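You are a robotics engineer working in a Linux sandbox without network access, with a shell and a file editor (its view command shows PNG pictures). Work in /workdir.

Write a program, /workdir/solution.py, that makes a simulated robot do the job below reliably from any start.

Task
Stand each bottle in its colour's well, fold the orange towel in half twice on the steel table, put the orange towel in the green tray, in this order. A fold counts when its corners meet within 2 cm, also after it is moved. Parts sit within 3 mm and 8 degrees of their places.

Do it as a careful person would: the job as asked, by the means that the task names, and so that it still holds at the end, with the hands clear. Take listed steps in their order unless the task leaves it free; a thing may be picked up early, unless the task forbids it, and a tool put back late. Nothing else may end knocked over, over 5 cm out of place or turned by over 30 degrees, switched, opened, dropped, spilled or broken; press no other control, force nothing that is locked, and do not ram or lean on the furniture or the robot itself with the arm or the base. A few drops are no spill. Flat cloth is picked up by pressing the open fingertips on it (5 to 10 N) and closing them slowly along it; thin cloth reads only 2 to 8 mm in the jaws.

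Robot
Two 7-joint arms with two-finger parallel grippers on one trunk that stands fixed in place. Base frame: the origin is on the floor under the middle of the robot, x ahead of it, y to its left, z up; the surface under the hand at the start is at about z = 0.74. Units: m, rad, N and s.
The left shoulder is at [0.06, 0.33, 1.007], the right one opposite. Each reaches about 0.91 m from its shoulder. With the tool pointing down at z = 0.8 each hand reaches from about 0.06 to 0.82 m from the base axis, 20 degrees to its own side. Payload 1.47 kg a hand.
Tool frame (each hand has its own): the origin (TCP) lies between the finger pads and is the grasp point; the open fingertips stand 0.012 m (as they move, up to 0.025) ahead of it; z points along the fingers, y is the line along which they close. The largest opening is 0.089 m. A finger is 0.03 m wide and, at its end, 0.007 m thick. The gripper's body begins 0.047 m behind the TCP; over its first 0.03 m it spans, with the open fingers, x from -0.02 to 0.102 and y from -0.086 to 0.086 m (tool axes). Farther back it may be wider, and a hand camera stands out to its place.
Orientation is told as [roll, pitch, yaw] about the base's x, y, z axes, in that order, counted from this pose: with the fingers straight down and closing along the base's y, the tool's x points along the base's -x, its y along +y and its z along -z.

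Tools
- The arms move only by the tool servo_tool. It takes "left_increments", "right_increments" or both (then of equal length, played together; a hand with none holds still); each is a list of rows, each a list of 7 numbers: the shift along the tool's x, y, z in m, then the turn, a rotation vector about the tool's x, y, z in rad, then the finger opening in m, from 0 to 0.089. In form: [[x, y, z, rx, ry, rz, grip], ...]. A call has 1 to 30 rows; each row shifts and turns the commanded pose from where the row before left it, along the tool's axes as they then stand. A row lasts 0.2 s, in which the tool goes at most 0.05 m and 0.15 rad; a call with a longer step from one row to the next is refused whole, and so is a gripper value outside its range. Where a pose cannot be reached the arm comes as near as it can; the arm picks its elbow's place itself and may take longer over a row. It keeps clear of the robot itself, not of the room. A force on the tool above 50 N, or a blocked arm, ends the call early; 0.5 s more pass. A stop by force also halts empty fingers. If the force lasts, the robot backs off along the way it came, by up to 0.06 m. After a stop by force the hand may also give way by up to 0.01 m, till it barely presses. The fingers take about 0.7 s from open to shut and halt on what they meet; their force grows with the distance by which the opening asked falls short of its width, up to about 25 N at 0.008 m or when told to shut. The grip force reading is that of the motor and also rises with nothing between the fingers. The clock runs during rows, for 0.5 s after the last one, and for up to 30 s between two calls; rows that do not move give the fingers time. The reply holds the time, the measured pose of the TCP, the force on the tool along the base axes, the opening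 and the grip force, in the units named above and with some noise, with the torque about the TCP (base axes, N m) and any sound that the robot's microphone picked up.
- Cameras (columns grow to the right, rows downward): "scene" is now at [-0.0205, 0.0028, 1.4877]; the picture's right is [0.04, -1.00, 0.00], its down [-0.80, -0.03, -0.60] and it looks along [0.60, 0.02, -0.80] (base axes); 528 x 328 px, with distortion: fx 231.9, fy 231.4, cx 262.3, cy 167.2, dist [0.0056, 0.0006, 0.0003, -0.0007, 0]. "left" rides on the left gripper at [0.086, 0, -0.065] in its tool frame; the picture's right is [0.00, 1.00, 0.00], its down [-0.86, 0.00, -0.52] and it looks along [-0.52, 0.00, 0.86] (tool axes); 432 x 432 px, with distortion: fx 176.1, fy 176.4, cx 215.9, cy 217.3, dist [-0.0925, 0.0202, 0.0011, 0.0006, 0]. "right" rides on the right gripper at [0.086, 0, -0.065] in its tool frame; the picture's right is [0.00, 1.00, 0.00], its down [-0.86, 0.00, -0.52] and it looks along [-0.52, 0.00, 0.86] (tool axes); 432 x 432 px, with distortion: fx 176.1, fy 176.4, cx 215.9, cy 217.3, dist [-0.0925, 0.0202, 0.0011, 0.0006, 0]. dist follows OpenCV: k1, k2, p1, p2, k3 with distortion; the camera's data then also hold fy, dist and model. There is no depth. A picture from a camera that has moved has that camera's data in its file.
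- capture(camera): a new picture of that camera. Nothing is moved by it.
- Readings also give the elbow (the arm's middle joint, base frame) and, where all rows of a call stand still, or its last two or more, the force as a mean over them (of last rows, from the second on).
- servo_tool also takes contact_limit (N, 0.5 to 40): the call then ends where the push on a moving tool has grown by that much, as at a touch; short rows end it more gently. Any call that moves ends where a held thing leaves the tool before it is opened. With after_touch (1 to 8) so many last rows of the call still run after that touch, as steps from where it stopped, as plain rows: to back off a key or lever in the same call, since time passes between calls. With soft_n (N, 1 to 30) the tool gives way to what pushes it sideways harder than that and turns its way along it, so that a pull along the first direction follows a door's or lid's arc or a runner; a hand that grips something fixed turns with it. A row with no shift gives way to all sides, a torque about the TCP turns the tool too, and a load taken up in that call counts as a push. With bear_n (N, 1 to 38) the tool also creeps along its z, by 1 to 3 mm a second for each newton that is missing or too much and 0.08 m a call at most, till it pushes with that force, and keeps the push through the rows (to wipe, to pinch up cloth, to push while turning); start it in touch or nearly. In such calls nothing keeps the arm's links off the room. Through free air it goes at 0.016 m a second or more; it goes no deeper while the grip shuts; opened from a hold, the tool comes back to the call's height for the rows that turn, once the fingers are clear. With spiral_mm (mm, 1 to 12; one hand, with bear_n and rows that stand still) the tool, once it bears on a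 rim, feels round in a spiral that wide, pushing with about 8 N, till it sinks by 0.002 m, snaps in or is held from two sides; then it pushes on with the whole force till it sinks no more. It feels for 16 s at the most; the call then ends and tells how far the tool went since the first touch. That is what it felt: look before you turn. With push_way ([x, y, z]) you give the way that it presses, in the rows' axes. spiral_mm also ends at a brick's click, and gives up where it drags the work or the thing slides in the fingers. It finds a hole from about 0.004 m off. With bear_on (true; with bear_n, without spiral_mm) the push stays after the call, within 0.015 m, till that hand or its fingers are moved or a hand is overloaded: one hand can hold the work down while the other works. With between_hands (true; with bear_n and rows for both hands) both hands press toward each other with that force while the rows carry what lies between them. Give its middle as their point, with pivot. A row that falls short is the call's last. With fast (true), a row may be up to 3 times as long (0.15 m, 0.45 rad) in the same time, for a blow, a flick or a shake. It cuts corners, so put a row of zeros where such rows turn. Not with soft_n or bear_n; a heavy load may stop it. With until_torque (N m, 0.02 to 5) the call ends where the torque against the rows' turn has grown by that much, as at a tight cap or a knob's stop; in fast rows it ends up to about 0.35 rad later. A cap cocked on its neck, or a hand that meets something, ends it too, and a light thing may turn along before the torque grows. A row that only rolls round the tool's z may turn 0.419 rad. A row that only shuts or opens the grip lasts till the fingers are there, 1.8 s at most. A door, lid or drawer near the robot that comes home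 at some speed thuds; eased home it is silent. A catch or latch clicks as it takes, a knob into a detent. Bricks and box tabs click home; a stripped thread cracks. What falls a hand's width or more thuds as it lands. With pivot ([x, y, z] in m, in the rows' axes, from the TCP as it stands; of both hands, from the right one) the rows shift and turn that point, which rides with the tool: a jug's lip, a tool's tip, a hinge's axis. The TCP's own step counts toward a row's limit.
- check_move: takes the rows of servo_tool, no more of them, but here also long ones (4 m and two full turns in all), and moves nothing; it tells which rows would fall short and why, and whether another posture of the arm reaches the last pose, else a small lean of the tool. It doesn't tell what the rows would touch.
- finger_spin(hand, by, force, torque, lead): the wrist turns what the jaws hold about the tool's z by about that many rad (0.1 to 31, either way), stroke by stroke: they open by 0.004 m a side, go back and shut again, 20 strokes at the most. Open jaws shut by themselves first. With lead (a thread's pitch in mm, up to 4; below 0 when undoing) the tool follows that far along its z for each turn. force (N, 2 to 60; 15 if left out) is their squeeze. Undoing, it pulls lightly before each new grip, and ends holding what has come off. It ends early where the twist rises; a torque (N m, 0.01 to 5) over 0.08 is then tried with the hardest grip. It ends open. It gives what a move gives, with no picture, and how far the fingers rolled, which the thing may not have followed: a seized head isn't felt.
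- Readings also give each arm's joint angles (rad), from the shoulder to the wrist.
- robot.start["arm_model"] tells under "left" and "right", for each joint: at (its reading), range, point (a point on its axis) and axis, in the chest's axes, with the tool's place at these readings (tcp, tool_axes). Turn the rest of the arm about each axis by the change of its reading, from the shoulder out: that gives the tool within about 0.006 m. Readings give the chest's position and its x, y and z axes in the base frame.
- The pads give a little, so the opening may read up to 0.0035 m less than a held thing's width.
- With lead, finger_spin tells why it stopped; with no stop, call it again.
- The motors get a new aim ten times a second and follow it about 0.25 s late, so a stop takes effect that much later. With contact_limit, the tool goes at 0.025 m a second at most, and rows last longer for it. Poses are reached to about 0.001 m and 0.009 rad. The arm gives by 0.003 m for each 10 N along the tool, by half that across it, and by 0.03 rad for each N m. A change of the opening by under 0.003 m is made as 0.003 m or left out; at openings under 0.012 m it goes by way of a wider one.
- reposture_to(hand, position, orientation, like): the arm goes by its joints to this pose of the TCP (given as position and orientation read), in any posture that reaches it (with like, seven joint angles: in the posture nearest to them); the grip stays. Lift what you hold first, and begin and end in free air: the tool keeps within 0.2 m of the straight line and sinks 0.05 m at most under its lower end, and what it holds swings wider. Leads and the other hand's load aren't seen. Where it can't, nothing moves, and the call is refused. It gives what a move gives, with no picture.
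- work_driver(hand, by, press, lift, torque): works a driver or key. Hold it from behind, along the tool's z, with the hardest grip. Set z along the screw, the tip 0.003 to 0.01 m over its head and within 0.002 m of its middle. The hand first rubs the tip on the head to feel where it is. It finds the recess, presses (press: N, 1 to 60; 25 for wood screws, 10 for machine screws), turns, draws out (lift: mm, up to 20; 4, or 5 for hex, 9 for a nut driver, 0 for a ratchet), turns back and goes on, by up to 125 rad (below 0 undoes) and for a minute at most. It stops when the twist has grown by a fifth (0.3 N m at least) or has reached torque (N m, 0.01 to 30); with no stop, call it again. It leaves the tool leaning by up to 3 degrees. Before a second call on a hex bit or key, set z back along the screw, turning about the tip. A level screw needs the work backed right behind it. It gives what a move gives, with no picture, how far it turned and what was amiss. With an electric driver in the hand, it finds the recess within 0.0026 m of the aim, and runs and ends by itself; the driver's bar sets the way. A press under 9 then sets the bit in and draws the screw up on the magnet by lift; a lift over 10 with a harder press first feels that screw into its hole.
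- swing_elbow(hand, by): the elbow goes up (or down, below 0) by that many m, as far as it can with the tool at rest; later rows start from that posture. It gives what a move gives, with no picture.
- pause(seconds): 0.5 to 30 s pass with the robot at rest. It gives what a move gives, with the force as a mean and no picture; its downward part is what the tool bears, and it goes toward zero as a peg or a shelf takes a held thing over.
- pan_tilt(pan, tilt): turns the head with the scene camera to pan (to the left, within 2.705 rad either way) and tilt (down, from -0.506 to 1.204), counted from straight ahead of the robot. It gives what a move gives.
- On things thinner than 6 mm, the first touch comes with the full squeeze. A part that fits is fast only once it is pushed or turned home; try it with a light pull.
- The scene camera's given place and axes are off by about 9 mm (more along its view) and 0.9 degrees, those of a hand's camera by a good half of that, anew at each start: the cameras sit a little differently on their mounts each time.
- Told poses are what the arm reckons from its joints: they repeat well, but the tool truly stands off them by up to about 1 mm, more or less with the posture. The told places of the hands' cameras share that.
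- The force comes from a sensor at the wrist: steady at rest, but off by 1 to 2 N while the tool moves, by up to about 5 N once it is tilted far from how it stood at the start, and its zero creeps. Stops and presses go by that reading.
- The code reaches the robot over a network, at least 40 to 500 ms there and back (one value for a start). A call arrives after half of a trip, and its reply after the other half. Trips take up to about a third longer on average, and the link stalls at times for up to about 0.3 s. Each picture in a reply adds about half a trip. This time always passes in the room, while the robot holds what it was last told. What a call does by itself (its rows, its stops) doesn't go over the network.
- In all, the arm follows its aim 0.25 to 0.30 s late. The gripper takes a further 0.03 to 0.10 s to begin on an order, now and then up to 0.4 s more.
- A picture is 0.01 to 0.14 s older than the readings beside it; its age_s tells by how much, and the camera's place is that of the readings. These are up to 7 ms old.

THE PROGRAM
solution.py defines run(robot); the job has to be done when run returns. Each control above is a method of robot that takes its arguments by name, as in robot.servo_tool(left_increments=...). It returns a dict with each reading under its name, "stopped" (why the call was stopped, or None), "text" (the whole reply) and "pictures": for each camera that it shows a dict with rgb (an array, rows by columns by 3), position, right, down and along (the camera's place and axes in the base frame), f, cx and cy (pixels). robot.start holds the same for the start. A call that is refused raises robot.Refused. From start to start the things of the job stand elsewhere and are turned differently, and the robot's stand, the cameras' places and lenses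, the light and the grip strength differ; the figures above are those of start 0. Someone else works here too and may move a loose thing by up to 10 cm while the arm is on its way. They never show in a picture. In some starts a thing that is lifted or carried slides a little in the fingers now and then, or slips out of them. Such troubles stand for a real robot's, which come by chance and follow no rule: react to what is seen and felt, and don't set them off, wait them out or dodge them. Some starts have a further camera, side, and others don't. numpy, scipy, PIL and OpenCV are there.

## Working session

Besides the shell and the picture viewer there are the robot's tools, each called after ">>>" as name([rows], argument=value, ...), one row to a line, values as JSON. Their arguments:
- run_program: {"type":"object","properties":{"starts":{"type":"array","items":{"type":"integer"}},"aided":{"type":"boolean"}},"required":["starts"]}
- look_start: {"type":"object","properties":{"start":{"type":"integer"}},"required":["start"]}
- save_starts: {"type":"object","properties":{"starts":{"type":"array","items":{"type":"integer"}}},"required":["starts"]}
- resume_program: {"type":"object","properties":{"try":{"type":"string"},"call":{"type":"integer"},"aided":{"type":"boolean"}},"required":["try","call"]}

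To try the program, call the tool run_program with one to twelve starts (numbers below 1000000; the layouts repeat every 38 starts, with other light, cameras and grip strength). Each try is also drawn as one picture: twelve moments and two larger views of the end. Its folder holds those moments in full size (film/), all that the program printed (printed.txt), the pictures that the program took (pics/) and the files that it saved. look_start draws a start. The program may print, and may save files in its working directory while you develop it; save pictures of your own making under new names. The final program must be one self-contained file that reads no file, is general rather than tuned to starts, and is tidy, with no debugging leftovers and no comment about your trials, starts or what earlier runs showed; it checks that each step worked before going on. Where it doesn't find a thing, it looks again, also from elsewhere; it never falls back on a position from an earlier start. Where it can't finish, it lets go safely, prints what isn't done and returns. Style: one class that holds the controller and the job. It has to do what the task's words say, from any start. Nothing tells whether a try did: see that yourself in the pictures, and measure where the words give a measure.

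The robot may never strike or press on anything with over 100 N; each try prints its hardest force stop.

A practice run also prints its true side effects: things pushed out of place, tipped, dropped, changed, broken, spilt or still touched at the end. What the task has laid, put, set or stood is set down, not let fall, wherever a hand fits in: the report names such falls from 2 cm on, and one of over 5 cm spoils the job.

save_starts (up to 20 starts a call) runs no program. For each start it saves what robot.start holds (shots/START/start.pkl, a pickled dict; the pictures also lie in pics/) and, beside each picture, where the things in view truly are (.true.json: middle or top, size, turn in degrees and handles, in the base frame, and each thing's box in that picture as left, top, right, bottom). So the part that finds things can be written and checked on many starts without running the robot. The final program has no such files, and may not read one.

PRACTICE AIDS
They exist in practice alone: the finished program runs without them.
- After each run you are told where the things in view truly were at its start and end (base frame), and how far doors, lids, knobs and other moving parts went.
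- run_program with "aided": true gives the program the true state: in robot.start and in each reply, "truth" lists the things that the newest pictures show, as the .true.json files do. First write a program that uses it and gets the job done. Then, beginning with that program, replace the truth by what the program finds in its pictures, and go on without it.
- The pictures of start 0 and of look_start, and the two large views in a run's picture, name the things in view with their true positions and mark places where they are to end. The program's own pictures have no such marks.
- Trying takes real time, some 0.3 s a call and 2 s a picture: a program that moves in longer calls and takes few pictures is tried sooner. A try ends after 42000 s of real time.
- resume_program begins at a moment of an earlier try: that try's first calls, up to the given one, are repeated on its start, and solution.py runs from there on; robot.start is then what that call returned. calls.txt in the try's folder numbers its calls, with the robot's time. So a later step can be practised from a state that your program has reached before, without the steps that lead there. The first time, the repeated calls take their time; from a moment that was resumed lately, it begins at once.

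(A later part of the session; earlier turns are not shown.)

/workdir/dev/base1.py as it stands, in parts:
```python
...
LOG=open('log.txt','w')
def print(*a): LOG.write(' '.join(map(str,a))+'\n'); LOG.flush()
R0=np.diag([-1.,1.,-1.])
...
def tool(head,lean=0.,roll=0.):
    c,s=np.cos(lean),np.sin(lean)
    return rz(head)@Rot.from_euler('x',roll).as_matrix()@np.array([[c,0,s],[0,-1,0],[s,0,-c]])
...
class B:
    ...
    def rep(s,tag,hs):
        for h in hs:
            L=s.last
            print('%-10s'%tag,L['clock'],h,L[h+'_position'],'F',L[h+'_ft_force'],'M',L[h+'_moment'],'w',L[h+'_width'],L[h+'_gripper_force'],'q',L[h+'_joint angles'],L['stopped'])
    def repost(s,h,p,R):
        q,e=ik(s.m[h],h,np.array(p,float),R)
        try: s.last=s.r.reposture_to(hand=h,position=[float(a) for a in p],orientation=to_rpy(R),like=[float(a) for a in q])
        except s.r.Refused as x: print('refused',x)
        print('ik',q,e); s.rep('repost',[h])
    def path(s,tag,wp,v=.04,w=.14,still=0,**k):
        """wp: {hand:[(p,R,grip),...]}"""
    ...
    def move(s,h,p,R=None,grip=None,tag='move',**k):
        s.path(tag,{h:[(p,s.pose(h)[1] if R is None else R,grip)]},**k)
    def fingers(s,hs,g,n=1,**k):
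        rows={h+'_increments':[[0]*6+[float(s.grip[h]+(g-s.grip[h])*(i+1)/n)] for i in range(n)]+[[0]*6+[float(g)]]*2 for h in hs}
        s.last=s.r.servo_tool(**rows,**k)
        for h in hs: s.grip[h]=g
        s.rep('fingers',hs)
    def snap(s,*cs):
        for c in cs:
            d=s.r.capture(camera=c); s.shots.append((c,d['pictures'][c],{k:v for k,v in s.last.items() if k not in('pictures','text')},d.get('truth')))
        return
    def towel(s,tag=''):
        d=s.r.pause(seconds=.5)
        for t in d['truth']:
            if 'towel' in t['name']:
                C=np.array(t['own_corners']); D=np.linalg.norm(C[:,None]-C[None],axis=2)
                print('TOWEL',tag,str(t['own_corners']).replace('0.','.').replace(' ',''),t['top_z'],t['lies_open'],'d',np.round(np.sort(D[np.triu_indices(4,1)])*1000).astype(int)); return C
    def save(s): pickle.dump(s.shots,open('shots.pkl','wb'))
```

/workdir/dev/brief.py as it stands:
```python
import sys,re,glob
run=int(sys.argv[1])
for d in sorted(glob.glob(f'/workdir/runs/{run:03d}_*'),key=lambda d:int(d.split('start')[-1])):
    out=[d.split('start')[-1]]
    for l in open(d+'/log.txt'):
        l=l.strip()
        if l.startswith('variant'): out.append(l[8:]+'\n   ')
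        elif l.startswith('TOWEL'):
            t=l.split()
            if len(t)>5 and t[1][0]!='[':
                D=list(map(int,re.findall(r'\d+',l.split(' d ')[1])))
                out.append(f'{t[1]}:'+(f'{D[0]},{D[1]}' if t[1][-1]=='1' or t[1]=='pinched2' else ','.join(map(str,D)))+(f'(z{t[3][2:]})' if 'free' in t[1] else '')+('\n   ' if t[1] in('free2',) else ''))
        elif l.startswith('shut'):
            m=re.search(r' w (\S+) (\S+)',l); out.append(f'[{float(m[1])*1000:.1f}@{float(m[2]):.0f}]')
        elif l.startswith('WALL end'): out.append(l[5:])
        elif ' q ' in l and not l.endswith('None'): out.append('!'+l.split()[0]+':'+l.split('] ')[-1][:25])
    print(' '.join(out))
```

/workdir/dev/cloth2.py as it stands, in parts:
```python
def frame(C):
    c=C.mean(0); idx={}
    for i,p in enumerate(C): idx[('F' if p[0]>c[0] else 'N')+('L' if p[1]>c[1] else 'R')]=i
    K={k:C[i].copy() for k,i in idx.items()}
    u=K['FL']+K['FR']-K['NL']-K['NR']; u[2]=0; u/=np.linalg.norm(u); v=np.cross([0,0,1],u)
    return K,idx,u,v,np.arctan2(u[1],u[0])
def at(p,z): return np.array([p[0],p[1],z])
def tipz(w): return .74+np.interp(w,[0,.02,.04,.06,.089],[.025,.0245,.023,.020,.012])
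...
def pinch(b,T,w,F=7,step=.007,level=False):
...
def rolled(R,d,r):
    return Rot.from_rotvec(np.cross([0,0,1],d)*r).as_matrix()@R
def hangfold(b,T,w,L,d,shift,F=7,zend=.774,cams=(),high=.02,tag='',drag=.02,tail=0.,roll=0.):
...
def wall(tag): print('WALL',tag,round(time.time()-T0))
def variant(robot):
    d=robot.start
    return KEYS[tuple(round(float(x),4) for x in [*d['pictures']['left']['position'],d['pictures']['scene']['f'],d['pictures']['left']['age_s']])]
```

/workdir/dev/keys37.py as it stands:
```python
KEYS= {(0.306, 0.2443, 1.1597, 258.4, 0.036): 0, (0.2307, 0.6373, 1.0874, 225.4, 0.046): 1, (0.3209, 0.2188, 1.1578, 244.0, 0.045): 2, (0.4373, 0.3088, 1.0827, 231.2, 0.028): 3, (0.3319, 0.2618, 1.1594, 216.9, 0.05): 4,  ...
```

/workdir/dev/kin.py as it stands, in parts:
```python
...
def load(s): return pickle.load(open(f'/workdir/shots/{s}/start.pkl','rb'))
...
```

View /workdir/dev/a.png

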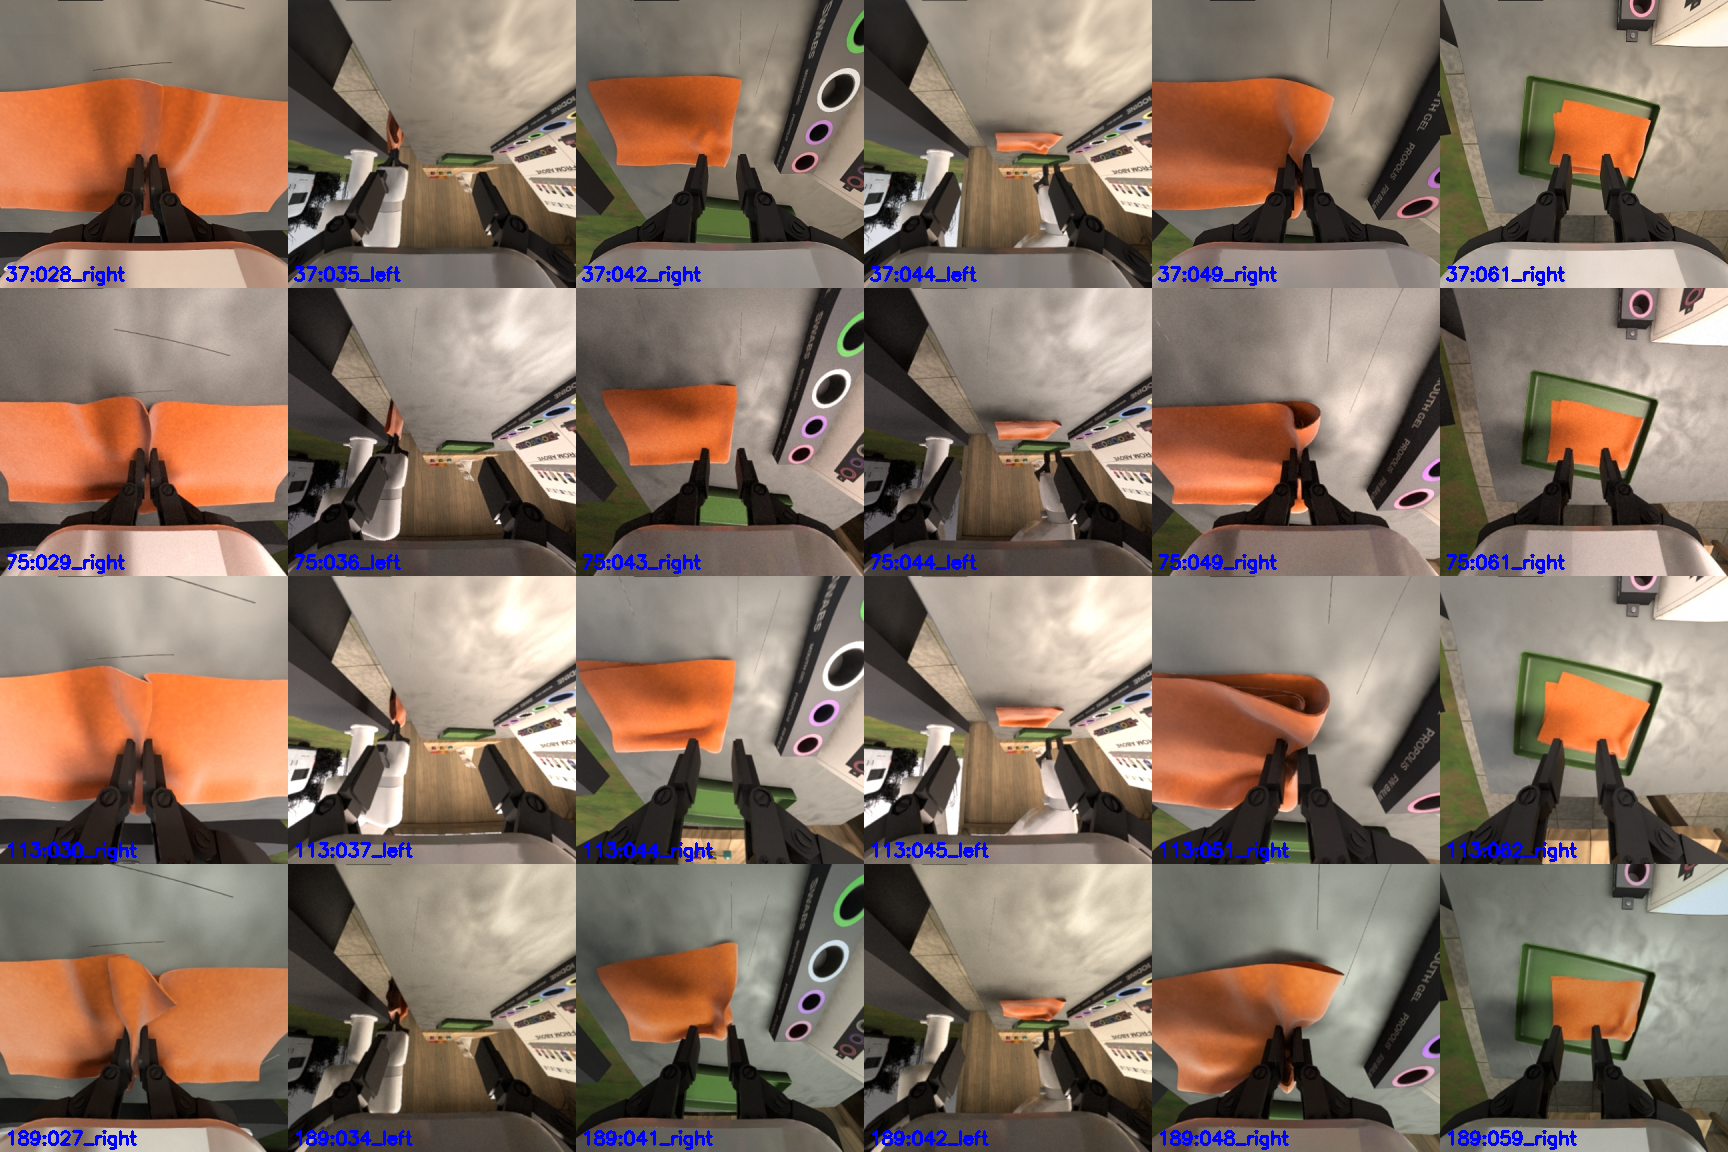

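```bash
cd /workdir; cat >> dev/cloth2.py <<'E'
def back(pic,px,z):
    K=np.array([[pic['f'],0,pic['cx']],[0,pic.get('fy',pic['f']),pic['cy']],[0,0,1.]])
    n=cv2.undistortPoints(np.asarray(px,float).reshape(-1,1,2),K,np.array(pic['dist'],float)).reshape(-1,2)
    D=n[:,:1]*np.array(pic['right'])+n[:,1:]*np.array(pic['down'])+np.array(pic['along']); o=np.array(pic['position'])
    return o+D*((z-o[2])/np.minimum(D[:,2:],-1e-6))
def orange(pic):
    im=cv2.GaussianBlur(pic['rgb'].astype(np.float32),(0,0),.8)+4; R,G,Bl=im.transpose(2,0,1)
    m=((R>1.22*G)&(R>1.35*Bl)&(G>Bl*.98)&(R>70)).astype(np.uint8)
    n,lab,st,_=cv2.connectedComponentsWithStats(m)
    return lab==1+np.argmax(st[1:,4])
def spine(pic,E,d):
    P=back(pic,np.argwhere(orange(pic))[:,::-1],.752)-E; l=np.cross([0,0,1],d)
    s,t=P@d,P@l
    end=np.percentile(s[abs(t)<.018],99.7); k=(s>end-.05)&(s<end-.025)
    return end,np.percentile(t[k],.5),np.percentile(t[k],99.5)
def regrasp(b,h,S,d,R,w,F,depth,roll):
    """S: the spine's end; the outer fingertip starts 4 mm beyond it and the jaws shut `depth` inside it"""
    Q=rolled(R,d,roll); c,s=np.cos(roll),np.sin(roll)
    def tcp(x,w,up):
        ah=tipz(w)-.74
        return at(S+d*(x-w/2*c+ah*s),.74+up+ah*c+(w/2+.007)*s)
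    up=.004 if not F else .001
    b.path('above',{h:[(tcp(.004,w,.06),Q,w),(tcp(.004,w,.02),Q,w),(tcp(.004,w,.01),Q,w),(tcp(.004,w,up+(.004 if not roll and F else 0)),Q,w)]})
    k={'bear_n':F} if F and not roll else {}
    if k: b.fingers([h],w,n=2,**k)
    ws=np.linspace(w,.013,int((w-.013)/.0035)+1); xs=.004-(.004+depth)*(w-ws)/(w-.005)
    P=np.array([tcp(x,g,up) for x,g in zip(xs,ws)]); D=np.diff(P,axis=0)
    if k: D[:,2]=0
    rows=[[*map(float,Q.T@x),0,0,0,float(g)] for x,g in zip(D,ws[1:])]+[[0]*7]
    b.last=b.r.servo_tool(**{h+'_increments':rows},**k); b.grip[h]=0; b.rep('shut',[h])
    return Q
E
cat > dev/exp.py <<'E'
def run(robot):
    b=B(robot); var=variant(robot); rng=np.random.default_rng(var+40); J=lambda: np.r_[rng.uniform(-.002,.002,2),0]
    V=[(.045,5,.036,0,0),(.035,5,.026,0,0),(.045,5,.016,0,0),(.035,5,.011,0,0),(.045,0,.036,0,0),(.055,5,.046,0,0),
       (.045,1,.025,.5,0),(.055,1,.035,.5,0),(.04,1,.028,.3,0),(.045,5,-.004,0,0),(.04,5,.031,0,1),(.05,1,.03,.65,1)][var]
    w3,F3,depth,roll,shake=V; w2=[.048,.078][var%2]
    print('variant',var,*V,w2)
    C=b.towel(); c=C.mean(0); K,idx,u,v,a=frame(C)
    tray=[t for t in robot.start['truth'] if t['name']=='tray'][0]
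    b.repost('right',[.45,-.3,1.0],tool(0)); b.repost('left',[.45,.25,1.0],tool(0))
    T={'left':((K['NL']+K['FL'])/2-v*.02+J(),tool(a-np.pi/2)),'right':((K['NR']+K['FR'])/2+v*.02+J(),tool(a+np.pi/2))}
    C=hangfold(b,T,.047,.14,-u,-u*.07,tag='1'); wall('fold1')
    e=C.mean(0); p=e-u*(.068-.008)+J(); a-=.02
    b.path('mid',{'left':[([.42,.33,.95],tool(0),None)],'right':[(at(p,.9),tool(a),None)]})
    R=tool(a); h='right'
    pinch(b,{h:(p,R)},w2,10); b.snap(h); b.towel('pinched2')
    H=.957; d=np.array([1.,0,0]); l=np.array([0,1.,0]); E=np.array([.53,-.17,.776])
    b.move(h,at(p,H+.03),R,v=.03)
    ty=np.radians(tray['yaw']+90); tu=np.array([np.cos(ty),np.sin(ty),0]); tu*=np.sign(tu[0]); tc=np.array(tray['top'])
    R=tool(np.pi/2)
    def shaken():
        if shake: b.last=b.r.servo_tool(right_increments=[[0,0,-.03,0,0,0,0],[0,0,.03,0,0,0,0]]*2+[[.02,0,0,0,0,0,0],[-.02,0,0,0,0,0,0]]*2+[[0]*7]*2)
    for n in (2,4,5):
        b.move(h,[.27,-.17,H+.03],R,v=.03,w=.12); shaken(); b.towel('hang%d'%n)
        b.path('sweep',{h:[([.27,-.17,.79],R,None),([.33,-.17,.78],R,None),(E,R,None)]},v=.025)
        b.fingers([h],.028); b.path('up',{h:[(at(E,.83),R,None),(at(E-l*.06,.87),R,w3)]}); b.snap(h); b.towel('free%d'%n)
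        end,t0,t1=spine(b.shots[-1][1],E,d); print('spine',np.round(np.array([end,t0,t1])*1000))
        Q=regrasp(b,h,E+d*end+l*((t0+t1)/2+.003),d,R,w3,F3,depth,roll); b.snap(h)
        b.path('lift',{h:[(at(E-d*.02,.83),Q,None),(at(E-d*.12,H+.03),R,None)]},v=.03)
    R2=tool(np.arctan2(tu[1],tu[0])+np.pi/2); E2=tc+tu*.10; S=tc+tu*(.265-tc[0])/tu[0]
    b.move(h,at(S,H+.03),R2,v=.03,w=.12); shaken(); b.towel('hang3')
    b.path('lay',{h:[(at(S,.82),R2,None),(at(tc,.81),R2,None),(at(E2-tu*.03,.80),R2,None),(at(E2,.781),R2,None)]},v=.025)
    b.fingers([h],.028)
    b.move(h,at(E2,.92),R2); b.move(h,at(tc,.93),tool(np.pi/2,.3)); b.snap(h); b.towel('free3'); wall('end')
    b.save()
E
cat dev/base1.py dev/cloth2.py dev/keys37.py dev/exp.py > solution.py
python3 - <<'E'
s=open('/workdir/dev/brief.py').read()
s=s.replace("        elif l.startswith('WALL end')","        elif l.startswith('spine'): out.append(re.sub(r'[\\s.]+',' ',l[6:]))\n        elif l.startswith('WALL end')")
s=s.replace("if len(t)>5 and t[1][0]!='[':","if len(t)>5 and t[1][0]!='[' and t[1] not in('pinched1','hang1'):").replace("','.join(map(str,D)))","'%d,%d..%d'%(D[0],D[1],D[5]))")
open('/workdir/dev/brief.py','w').write(s)
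E
cd /tmp && python3 - <<'E'
exec(open('/workdir/dev/base1.py').read().replace("def print","def print_")); exec(open('/workdir/dev/cloth2.py').read())
for s in (37,75,113,189,303):
    sh=pickle.load(open(f'/workdir/runs/012_start{s}/shots.pkl','rb'))
    print(sh[2][0],spine(sh[2][1],np.array([.55,-.17,.776]),np.array([1.,0,0])))
E
```

```text
right (np.float64(0.01769223746383449), np.float64(-0.05550995809861747), np.float64(0.08841531172688911))
right (np.float64(0.02020858856180775), np.float64(-0.07997560090781869), np.float64(0.06350988247123308))
right (np.float64(0.014810796024187209), np.float64(-0.08148238699018547), np.float64(0.07747054764173668))
right (np.float64(0.020052582839820397), np.float64(-0.07240726547542715), np.float64(0.07941844884829458))
right (np.float64(0.0224454153778097), np.float64(-0.0842829173712129), np.float64(0.06330910436395608))
```

```bash
cd /workdir; ls; ls dev runs; cat dev/base1.py; echo ------; cat dev/cloth2.py; echo -----; cat dev/keys37.py; echo -----; cat dev/exp.py
```

```text
dev
pics
runs
shots
solution.py
start0
dev:
a.png
b.png
base0.py
base1.py
brief.py
cloth1.py
cloth2.py
corn.py
exp.py
keys.py
keys37.py
kin.py
mont.py
scene_0.png
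scene_12.png
scene_24.png
scene_36.png
show.py
truth.py

runs:
002_start1
004_start0
005_start11
006_start23
006_start36
006_start37
007_start13
007_start16
007_start23
007_start3
007_start36
007_start37
008_start3
010_start113
010_start151
010_start189
010_start227
010_start265
010_start303
010_start341
010_start37
010_start379
010_start417
010_start455
010_start75
011_start113
011_start151
011_start189
011_start227
011_start265
011_start303
011_start341
011_start37
011_start379
011_start417
011_start455
011_start75
012_start113
012_start151
012_start189
012_start227
012_start265
012_start303
012_start341
012_start37
012_start379
012_start417
012_start455
012_start75
import numpy as np, pickle, time, cv2
from scipy.spatial.transform import Rotation as Rot
np.set_printoptions(precision=4,suppress=True,linewidth=160)
LOG=open('log.txt','w')
def print(*a): LOG.write(' '.join(map(str,a))+'\n'); LOG.flush()
R0=np.diag([-1.,1.,-1.])
def rpy(o): return Rot.from_euler('xyz',o).as_matrix()@R0
def to_rpy(R): return [float(a) for a in Rot.from_matrix(R@R0).as_euler('xyz')]
def rz(a): return Rot.from_euler('z',a).as_matrix()
def tool(head,lean=0.,roll=0.):
    c,s=np.cos(lean),np.sin(lean)
    return rz(head)@Rot.from_euler('x',roll).as_matrix()@np.array([[c,0,s],[0,-1,0],[s,0,-c]])
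CH=np.array([0,0,1.007])
def fk(m,q):
    R=np.eye(3);t=np.zeros(3);P=[];A=[]
    for p,a,d in zip(np.array(m['point']),np.array(m['axis']),np.array(q)-m['at']):
        P.append(R@p+t);A.append(R@a)
        Q=cv2.Rodrigues(a/np.linalg.norm(a)*d)[0]
        t=t+R@(p-Q@p);R=R@Q
    return R@m['tcp']+t+CH,R@np.array(m['tool_axes']).T,np.array(P)+CH,np.array(A)
def ik(m,h,p,R):
    sg=1 if h=='right' else -1
    sh=np.array(m['point'][0]); az=np.arctan2(p[1]-sh[1],p[0]-sh[0])
    hd=np.arctan2(R[1,0],R[0,0]); d=(hd-az+np.pi)%(2*np.pi)-np.pi
    q0=np.array([sg*az,.2,0,1.9,0,1.0,-sg*d]); q=q0.copy()
    lo,hi=np.array(m['range']).T
    for i in range(80):
        t,Q,P,A=fk(m,q)
        e=np.r_[p-t,.3*cv2.Rodrigues(R@Q.T)[0].ravel()]
        J=np.vstack([np.cross(A,t-P).T,.3*A.T])
        J=np.vstack([J,[0,0,.05,0,0,0,0]]); e=np.r_[e,-.05*q[2]]
        dq=np.linalg.solve(J.T@J+1e-4*np.eye(7),J.T@e)
        q=np.clip(q+dq*min(1,.4/max(1e-9,abs(dq).max())),lo+.05,hi-.05)
        if abs(e).max()<1e-4: break
    return q,np.linalg.norm(e[:6])
class B:
    def __init__(s,robot):
        s.r=robot; s.last=robot.start; s.grip={h:min(.089,robot.start[h+'_width']) for h in('left','right')}; s.shots=[]
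        s.m=robot.start.get('arm_model')
    def pose(s,h): return np.array(s.last[h+'_position']),rpy(s.last[h+'_orientation'])
    def rep(s,tag,hs):
        for h in hs:
            L=s.last
            print('%-10s'%tag,L['clock'],h,L[h+'_position'],'F',L[h+'_ft_force'],'M',L[h+'_moment'],'w',L[h+'_width'],L[h+'_gripper_force'],'q',L[h+'_joint angles'],L['stopped'])
    def repost(s,h,p,R):
        q,e=ik(s.m[h],h,np.array(p,float),R)
        try: s.last=s.r.reposture_to(hand=h,position=[float(a) for a in p],orientation=to_rpy(R),like=[float(a) for a in q])
        except s.r.Refused as x: print('refused',x)
        print('ik',q,e); s.rep('repost',[h])
    def path(s,tag,wp,v=.04,w=.14,still=0,**k):
        """wp: {hand:[(p,R,grip),...]}"""
        rows={h:[] for h in wp}; cur={h:s.pose(h) for h in wp}
        for j in range(len(next(iter(wp.values())))):
            n=1;seg={}
            for h in wp:
                p,R,g=wp[h][j]; p=np.array(p,float); p0,Ra=cur[h]
                rv=Rot.from_matrix(Ra.T@R).as_rotvec(); seg[h]=(p0,Ra,p,rv,s.grip[h],s.grip[h] if g is None else g)
                n=max(n,int(np.ceil(max(np.linalg.norm(p-p0)/v,np.linalg.norm(rv)/w))))
                cur[h]=(p,R)
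            for h,(p0,Ra,p,rv,g0,g) in seg.items():
                for i in range(n):
                    Ri=Ra@Rot.from_rotvec(rv*i/n).as_matrix()
                    rows[h].append([*map(float,Ri.T@(p-p0)/n),*map(float,rv/n),float(g)])
                s.grip[h]=g
        for h in wp: rows[h]+=[[0]*6+[float(s.grip[h])]]*still
        N=len(next(iter(rows.values())))
        for i in range(0,N,30):
            s.last=s.r.servo_tool(**{h+'_increments':r[i:i+30] for h,r in rows.items()},**k)
            if s.last['stopped']: break
        s.rep(tag,wp)
    def move(s,h,p,R=None,grip=None,tag='move',**k):
        s.path(tag,{h:[(p,s.pose(h)[1] if R is None else R,grip)]},**k)
    def fingers(s,hs,g,n=1,**k):
        rows={h+'_increments':[[0]*6+[float(s.grip[h]+(g-s.grip[h])*(i+1)/n)] for i in range(n)]+[[0]*6+[float(g)]]*2 for h in hs}
        s.last=s.r.servo_tool(**rows,**k)
        for h in hs: s.grip[h]=g
        s.rep('fingers',hs)
    def snap(s,*cs):
        for c in cs:
            d=s.r.capture(camera=c); s.shots.append((c,d['pictures'][c],{k:v for k,v in s.last.items() if k not in('pictures','text')},d.get('truth')))
        return
    def towel(s,tag=''):
        d=s.r.pause(seconds=.5)
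        for t in d['truth']:
            if 'towel' in t['name']:
                C=np.array(t['own_corners']); D=np.linalg.norm(C[:,None]-C[None],axis=2)
                print('TOWEL',tag,str(t['own_corners']).replace('0.','.').replace(' ',''),t['top_z'],t['lies_open'],'d',np.round(np.sort(D[np.triu_indices(4,1)])*1000).astype(int)); return C
    def save(s): pickle.dump(s.shots,open('shots.pkl','wb'))
------
def frame(C):
    c=C.mean(0); idx={}
    for i,p in enumerate(C): idx[('F' if p[0]>c[0] else 'N')+('L' if p[1]>c[1] else 'R')]=i
    K={k:C[i].copy() for k,i in idx.items()}
    u=K['FL']+K['FR']-K['NL']-K['NR']; u[2]=0; u/=np.linalg.norm(u); v=np.cross([0,0,1],u)
    return K,idx,u,v,np.arctan2(u[1],u[0])
def at(p,z): return np.array([p[0],p[1],z])
def tipz(w): return .74+np.interp(w,[0,.02,.04,.06,.089],[.025,.0245,.023,.020,.012])
def tipoff(p,R,z):
    """TCP place so that the fingertips are over p"""
    return at(p-R[:,2]*.024,z+.015*abs(R[2,0]))
RS=[0]
def pinch(b,T,w,F=7,step=.007,level=False):
    b.path('above',{h:[(tipoff(p,R,.84),R,w),(tipoff(p,R,tipz(w)+.02),R,w),(tipoff(p,R,tipz(w)+.012),R,w),(tipoff(p,R,tipz(w)+.005),R,w)] for h,(p,R) in T.items()})
    M0={h:np.array(b.last[h+'_moment']) for h in T}
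    b.fingers(list(T),w,n=2,bear_n=F)
    if level:
        for it in range(2):
            rows={}
            for h in T:
                R=b.pose(h)[1]; m=R.T@(np.array(b.last[h+'_moment'])-M0[h]); print('level',m)
                rows[h+'_increments']=[[0,0,0,float(np.clip(m[0]*.04,-.02,.02)),0,0,w]]+[[0]*6+[w]]*2
            b.last=b.r.servo_tool(**rows,bear_n=F); b.rep('lev',T)
    last=.02 if RS[0]==1 else .013
    ws=list(np.linspace(w,last,int(np.ceil((w-last)/step))+1)[1:])+[0]
    b.last=b.r.servo_tool(**{h+'_increments':[[0]*6+[float(x)] for x in ws] for h in T},bear_n=F)
    for h in T: b.grip[h]=0
    b.rep('shut',T)
    weak=[h for h in T if b.last[h+'_gripper_force']<12]
    if RS[0]==2 and weak:
        b.last=b.r.servo_tool(**{h+'_increments':[[0]*6+[.009],[0]*7] for h in weak})
        b.rep('shut',T)
def rolled(R,d,r):
    return Rot.from_rotvec(np.cross([0,0,1],d)*r).as_matrix()@R
def hangfold(b,T,w,L,d,shift,F=7,zend=.774,cams=(),high=.02,tag='',drag=.02,tail=0.,roll=0.):
    pinch(b,T,w,F); b.snap(*cams); b.towel('pinched'+tag)
    H=.747+L
    P={h:b.pose(h)[0] for h in T}
    n=H-zend
    S={h:P[h]+shift-d*(n+drag+tail) for h in T}
    b.path('lift',{h:[(at(P[h],H+high),R,None)] for h,(p,R) in T.items()},v=.025); b.snap(*cams); b.towel('hang'+tag)
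    b.path('over',{h:[(at(S[h]-d*.015,H+high),R,None)] for h,(p,R) in T.items()},v=.025,still=2)
    Q={h:rolled(R,d,roll) for h,(p,R) in T.items()}
    b.path('lay',{h:[(at(S[h]-d*.015,H+.003),R,None),(at(S[h]+d*(drag+.02),H-.02),R,None),(at(P[h]+shift-d*tail,zend),Q[h],None),(at(P[h]+shift,zend),Q[h],None)] for h,(p,R) in T.items()},v=.02)
    if tail: b.towel('laid'+tag)
    b.fingers(list(T),.025)
    b.path('up',{h:[(at(P[h]+shift+d*.015,zend+.01),Q[h],None),(at(P[h]+shift+d*.015,.88),R,None)] for h,(p,R) in T.items()})
    return b.towel('free'+tag)
T0=time.time()
def wall(tag): print('WALL',tag,round(time.time()-T0))
def variant(robot):
    d=robot.start
    return KEYS[tuple(round(float(x),4) for x in [*d['pictures']['left']['position'],d['pictures']['scene']['f'],d['pictures']['left']['age_s']])]
def back(pic,px,z):
    K=np.array([[pic['f'],0,pic['cx']],[0,pic.get('fy',pic['f']),pic['cy']],[0,0,1.]])
    n=cv2.undistortPoints(np.asarray(px,float).reshape(-1,1,2),K,np.array(pic['dist'],float)).reshape(-1,2)
    D=n[:,:1]*np.array(pic['right'])+n[:,1:]*np.array(pic['down'])+np.array(pic['along']); o=np.array(pic['position'])
    return o+D*((z-o[2])/np.minimum(D[:,2:],-1e-6))
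def orange(pic):
    im=cv2.GaussianBlur(pic['rgb'].astype(np.float32),(0,0),.8)+4; R,G,Bl=im.transpose(2,0,1)
    m=((R>1.22*G)&(R>1.35*Bl)&(G>Bl*.98)&(R>70)).astype(np.uint8)
    n,lab,st,_=cv2.connectedComponentsWithStats(m)
    return lab==1+np.argmax(st[1:,4])
def spine(pic,E,d):
    P=back(pic,np.argwhere(orange(pic))[:,::-1],.752)-E; l=np.cross([0,0,1],d)
    s,t=P@d,P@l
    end=np.percentile(s[abs(t)<.018],99.7); k=(s>end-.05)&(s<end-.025)
    return end,np.percentile(t[k],.5),np.percentile(t[k],99.5)
def regrasp(b,h,S,d,R,w,F,depth,roll):
    """S: the spine's end; the outer fingertip starts 4 mm beyond it and the jaws shut `depth` inside it"""
    Q=rolled(R,d,roll); c,s=np.cos(roll),np.sin(roll)
    def tcp(x,w,up):
        ah=tipz(w)-.74
        return at(S+d*(x-w/2*c+ah*s),.74+up+ah*c+(w/2+.007)*s)
    up=.004 if not F else .001
    b.path('above',{h:[(tcp(.004,w,.06),Q,w),(tcp(.004,w,.02),Q,w),(tcp(.004,w,.01),Q,w),(tcp(.004,w,up+(.004 if not roll and F else 0)),Q,w)]})
    k={'bear_n':F} if F and not roll else {}
    if k: b.fingers([h],w,n=2,**k)
    ws=np.linspace(w,.013,int((w-.013)/.0035)+1); xs=.004-(.004+depth)*(w-ws)/(w-.005)
    P=np.array([tcp(x,g,up) for x,g in zip(xs,ws)]); D=np.diff(P,axis=0)
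    if k: D[:,2]=0
    rows=[[*map(float,Q.T@x),0,0,0,float(g)] for x,g in zip(D,ws[1:])]+[[0]*7]
    b.last=b.r.servo_tool(**{h+'_increments':rows},**k); b.grip[h]=0; b.rep('shut',[h])
    return Q
-----
KEYS= {(0.306, 0.2443, 1.1597, 258.4, 0.036): 0, (0.2307, 0.6373, 1.0874, 225.4, 0.046): 1, (0.3209, 0.2188, 1.1578, 244.0, 0.045): 2, (0.4373, 0.3088, 1.0827, 231.2, 0.028): 3, (0.3319, 0.2618, 1.1594, 216.9, 0.05): 4, (0.4021, 0.3145, 1.0731, 222.3, 0.036): 5, (0.3037, 0.2478, 1.1292, 226.3, 0.037): 6, (0.2315, 0.6361, 1.1238, 253.9, 0.018): 7, (0.2945, 0.2646, 1.1471, 203.2, 0.129): 8, (0.3753, 0.3, 1.0514, 240.8, 0.077): 9, (0.231, 0.6377, 1.0788, 243.7, 0.04): 10, (0.2323, 0.6367, 1.1112, 267.6, 0.043): 11}
-----
def run(robot):
    b=B(robot); var=variant(robot); rng=np.random.default_rng(var+40); J=lambda: np.r_[rng.uniform(-.002,.002,2),0]
    V=[(.045,5,.036,0,0),(.035,5,.026,0,0),(.045,5,.016,0,0),(.035,5,.011,0,0),(.045,0,.036,0,0),(.055,5,.046,0,0),
       (.045,1,.025,.5,0),(.055,1,.035,.5,0),(.04,1,.028,.3,0),(.045,5,-.004,0,0),(.04,5,.031,0,1),(.05,1,.03,.65,1)][var]
    w3,F3,depth,roll,shake=V; w2=[.048,.078][var%2]
    print('variant',var,*V,w2)
    C=b.towel(); c=C.mean(0); K,idx,u,v,a=frame(C)
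    tray=[t for t in robot.start['truth'] if t['name']=='tray'][0]
    b.repost('right',[.45,-.3,1.0],tool(0)); b.repost('left',[.45,.25,1.0],tool(0))
    T={'left':((K['NL']+K['FL'])/2-v*.02+J(),tool(a-np.pi/2)),'right':((K['NR']+K['FR'])/2+v*.02+J(),tool(a+np.pi/2))}
    C=hangfold(b,T,.047,.14,-u,-u*.07,tag='1'); wall('fold1')
    e=C.mean(0); p=e-u*(.068-.008)+J(); a-=.02
    b.path('mid',{'left':[([.42,.33,.95],tool(0),None)],'right':[(at(p,.9),tool(a),None)]})
    R=tool(a); h='right'
    pinch(b,{h:(p,R)},w2,10); b.snap(h); b.towel('pinched2')
    H=.957; d=np.array([1.,0,0]); l=np.array([0,1.,0]); E=np.array([.53,-.17,.776])
    b.move(h,at(p,H+.03),R,v=.03)
    ty=np.radians(tray['yaw']+90); tu=np.array([np.cos(ty),np.sin(ty),0]); tu*=np.sign(tu[0]); tc=np.array(tray['top'])
    R=tool(np.pi/2)
    def shaken():
        if shake: b.last=b.r.servo_tool(right_increments=[[0,0,-.03,0,0,0,0],[0,0,.03,0,0,0,0]]*2+[[.02,0,0,0,0,0,0],[-.02,0,0,0,0,0,0]]*2+[[0]*7]*2)
    for n in (2,4,5):
        b.move(h,[.27,-.17,H+.03],R,v=.03,w=.12); shaken(); b.towel('hang%d'%n)
        b.path('sweep',{h:[([.27,-.17,.79],R,None),([.33,-.17,.78],R,None),(E,R,None)]},v=.025)
        b.fingers([h],.028); b.path('up',{h:[(at(E,.83),R,None),(at(E-l*.06,.87),R,w3)]}); b.snap(h); b.towel('free%d'%n)
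        end,t0,t1=spine(b.shots[-1][1],E,d); print('spine',np.round(np.array([end,t0,t1])*1000))
        Q=regrasp(b,h,E+d*end+l*((t0+t1)/2+.003),d,R,w3,F3,depth,roll); b.snap(h)
        b.path('lift',{h:[(at(E-d*.02,.83),Q,None),(at(E-d*.12,H+.03),R,None)]},v=.03)
    R2=tool(np.arctan2(tu[1],tu[0])+np.pi/2); E2=tc+tu*.10; S=tc+tu*(.265-tc[0])/tu[0]
    b.move(h,at(S,H+.03),R2,v=.03,w=.12); shaken(); b.towel('hang3')
    b.path('lay',{h:[(at(S,.82),R2,None),(at(tc,.81),R2,None),(at(E2-tu*.03,.80),R2,None),(at(E2,.781),R2,None)]},v=.025)
    b.fingers([h],.028)
    b.move(h,at(E2,.92),R2); b.move(h,at(tc,.93),tool(np.pi/2,.3)); b.snap(h); b.towel('free3'); wall('end')
    b.save()
```

```bash
cd /workdir; cat dev/base1.py dev/cloth2.py dev/keys37.py dev/exp.py > solution.py; python3 -c "import solution"; cat dev/brief.py; cat dev/corn.py; cat dev/show.py; cat dev/truth.py
```

```text
import sys,re,glob
run=int(sys.argv[1])
for d in sorted(glob.glob(f'/workdir/runs/{run:03d}_*'),key=lambda d:int(d.split('start')[-1])):
    out=[d.split('start')[-1]]
    for l in open(d+'/log.txt'):
        l=l.strip()
        if l.startswith('variant'): out.append(l[8:]+'\n   ')
        elif l.startswith('TOWEL'):
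            t=l.split()
            if len(t)>5 and t[1][0]!='[' and t[1] not in('pinched1','hang1'):
                D=list(map(int,re.findall(r'\d+',l.split(' d ')[1])))
                out.append(f'{t[1]}:'+(f'{D[0]},{D[1]}' if t[1][-1]=='1' or t[1]=='pinched2' else '%d,%d..%d'%(D[0],D[1],D[5]))+(f'(z{t[3][2:]})' if 'free' in t[1] else '')+('\n   ' if t[1] in('free2',) else ''))
        elif l.startswith('shut'):
            m=re.search(r' w (\S+) (\S+)',l); out.append(f'[{float(m[1])*1000:.1f}@{float(m[2]):.0f}]')
        elif l.startswith('spine'): out.append(re.sub(r'[\s.]+',' ',l[6:]))
        elif l.startswith('WALL end'): out.append(l[5:])
        elif ' q ' in l and not l.endswith('None'): out.append('!'+l.split()[0]+':'+l.split('] ')[-1][:25])
    print(' '.join(out))
import sys,re,glob,numpy as np
run=int(sys.argv[1]); tags=sys.argv[2].split(',')
for d in sorted(glob.glob(f'/workdir/runs/{run:03d}_*'),key=lambda d:int(d.split('start')[-1])):
    out=['%4s'%d.split('start')[-1]]
    for l in open(d+'/log.txt'):
        t=l.split()
        if t[0]=='TOWEL' and t[1] in tags:
            C=np.array(eval(t[2])); C=np.round((C-C.mean(0))*1000).astype(int)
            out.append(t[1]+' '+' '.join('xyz'[k]+','.join('%d'%x for x in C[:,k]) for k in ((0,1,2) if 'hang' in t[1] else (0,1))))
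    print(' | '.join(out))
import pickle,numpy as np,cv2,sys,glob
# usage: show.py cols run_start[:sel] ...
cols=int(sys.argv[1]); W=min(864,1728//cols); ims=[]
for arg in sys.argv[2:]:
    rs,_,sel=arg.partition('=')
    r,_,st=rs.partition('_')
    run=sorted(glob.glob(f'/workdir/runs/{int(r):03d}_*'+(f'start{st}' if st else '')))[0]
    num=lambda f:int(f.split('/')[-1].split('_')[0])
    fs=[f for f in sorted(glob.glob(run+'/pics/*.png'),key=lambda f:(num(f),f)) if num(f)]
    if not sel: pass
    elif ':' in sel: fs=fs[slice(*[int(a) if a else None for a in sel.split(':')])]
    else: fs=[f for f in fs if num(f) in map(int,sel.split(','))]
    for f in fs:
        im=cv2.imread(f)
        if im.shape[0]!=im.shape[1]: im=im[20:260,150:390]
        im=cv2.resize(im,(W,W),interpolation=cv2.INTER_CUBIC if W>im.shape[0] else cv2.INTER_AREA)
        cv2.putText(im,st+':'+f.split('/')[-1][:-4],(5,W-8),0,0.6,(255,0,0),2); ims.append(im)
while len(ims)%cols: ims.append(np.zeros_like(ims[0]))
cv2.imwrite('/workdir/dev/a.png',np.vstack([np.hstack(ims[i:i+cols]) for i in range(0,len(ims),cols)]))
import json,numpy as np
def things(s):
    th={}
    for c in ['scene','left','right']:
        for t in json.load(open(f'/workdir/shots/{s}/pics/000_{c}.true.json'))['things']: th[t['name']]=t
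    return th
```

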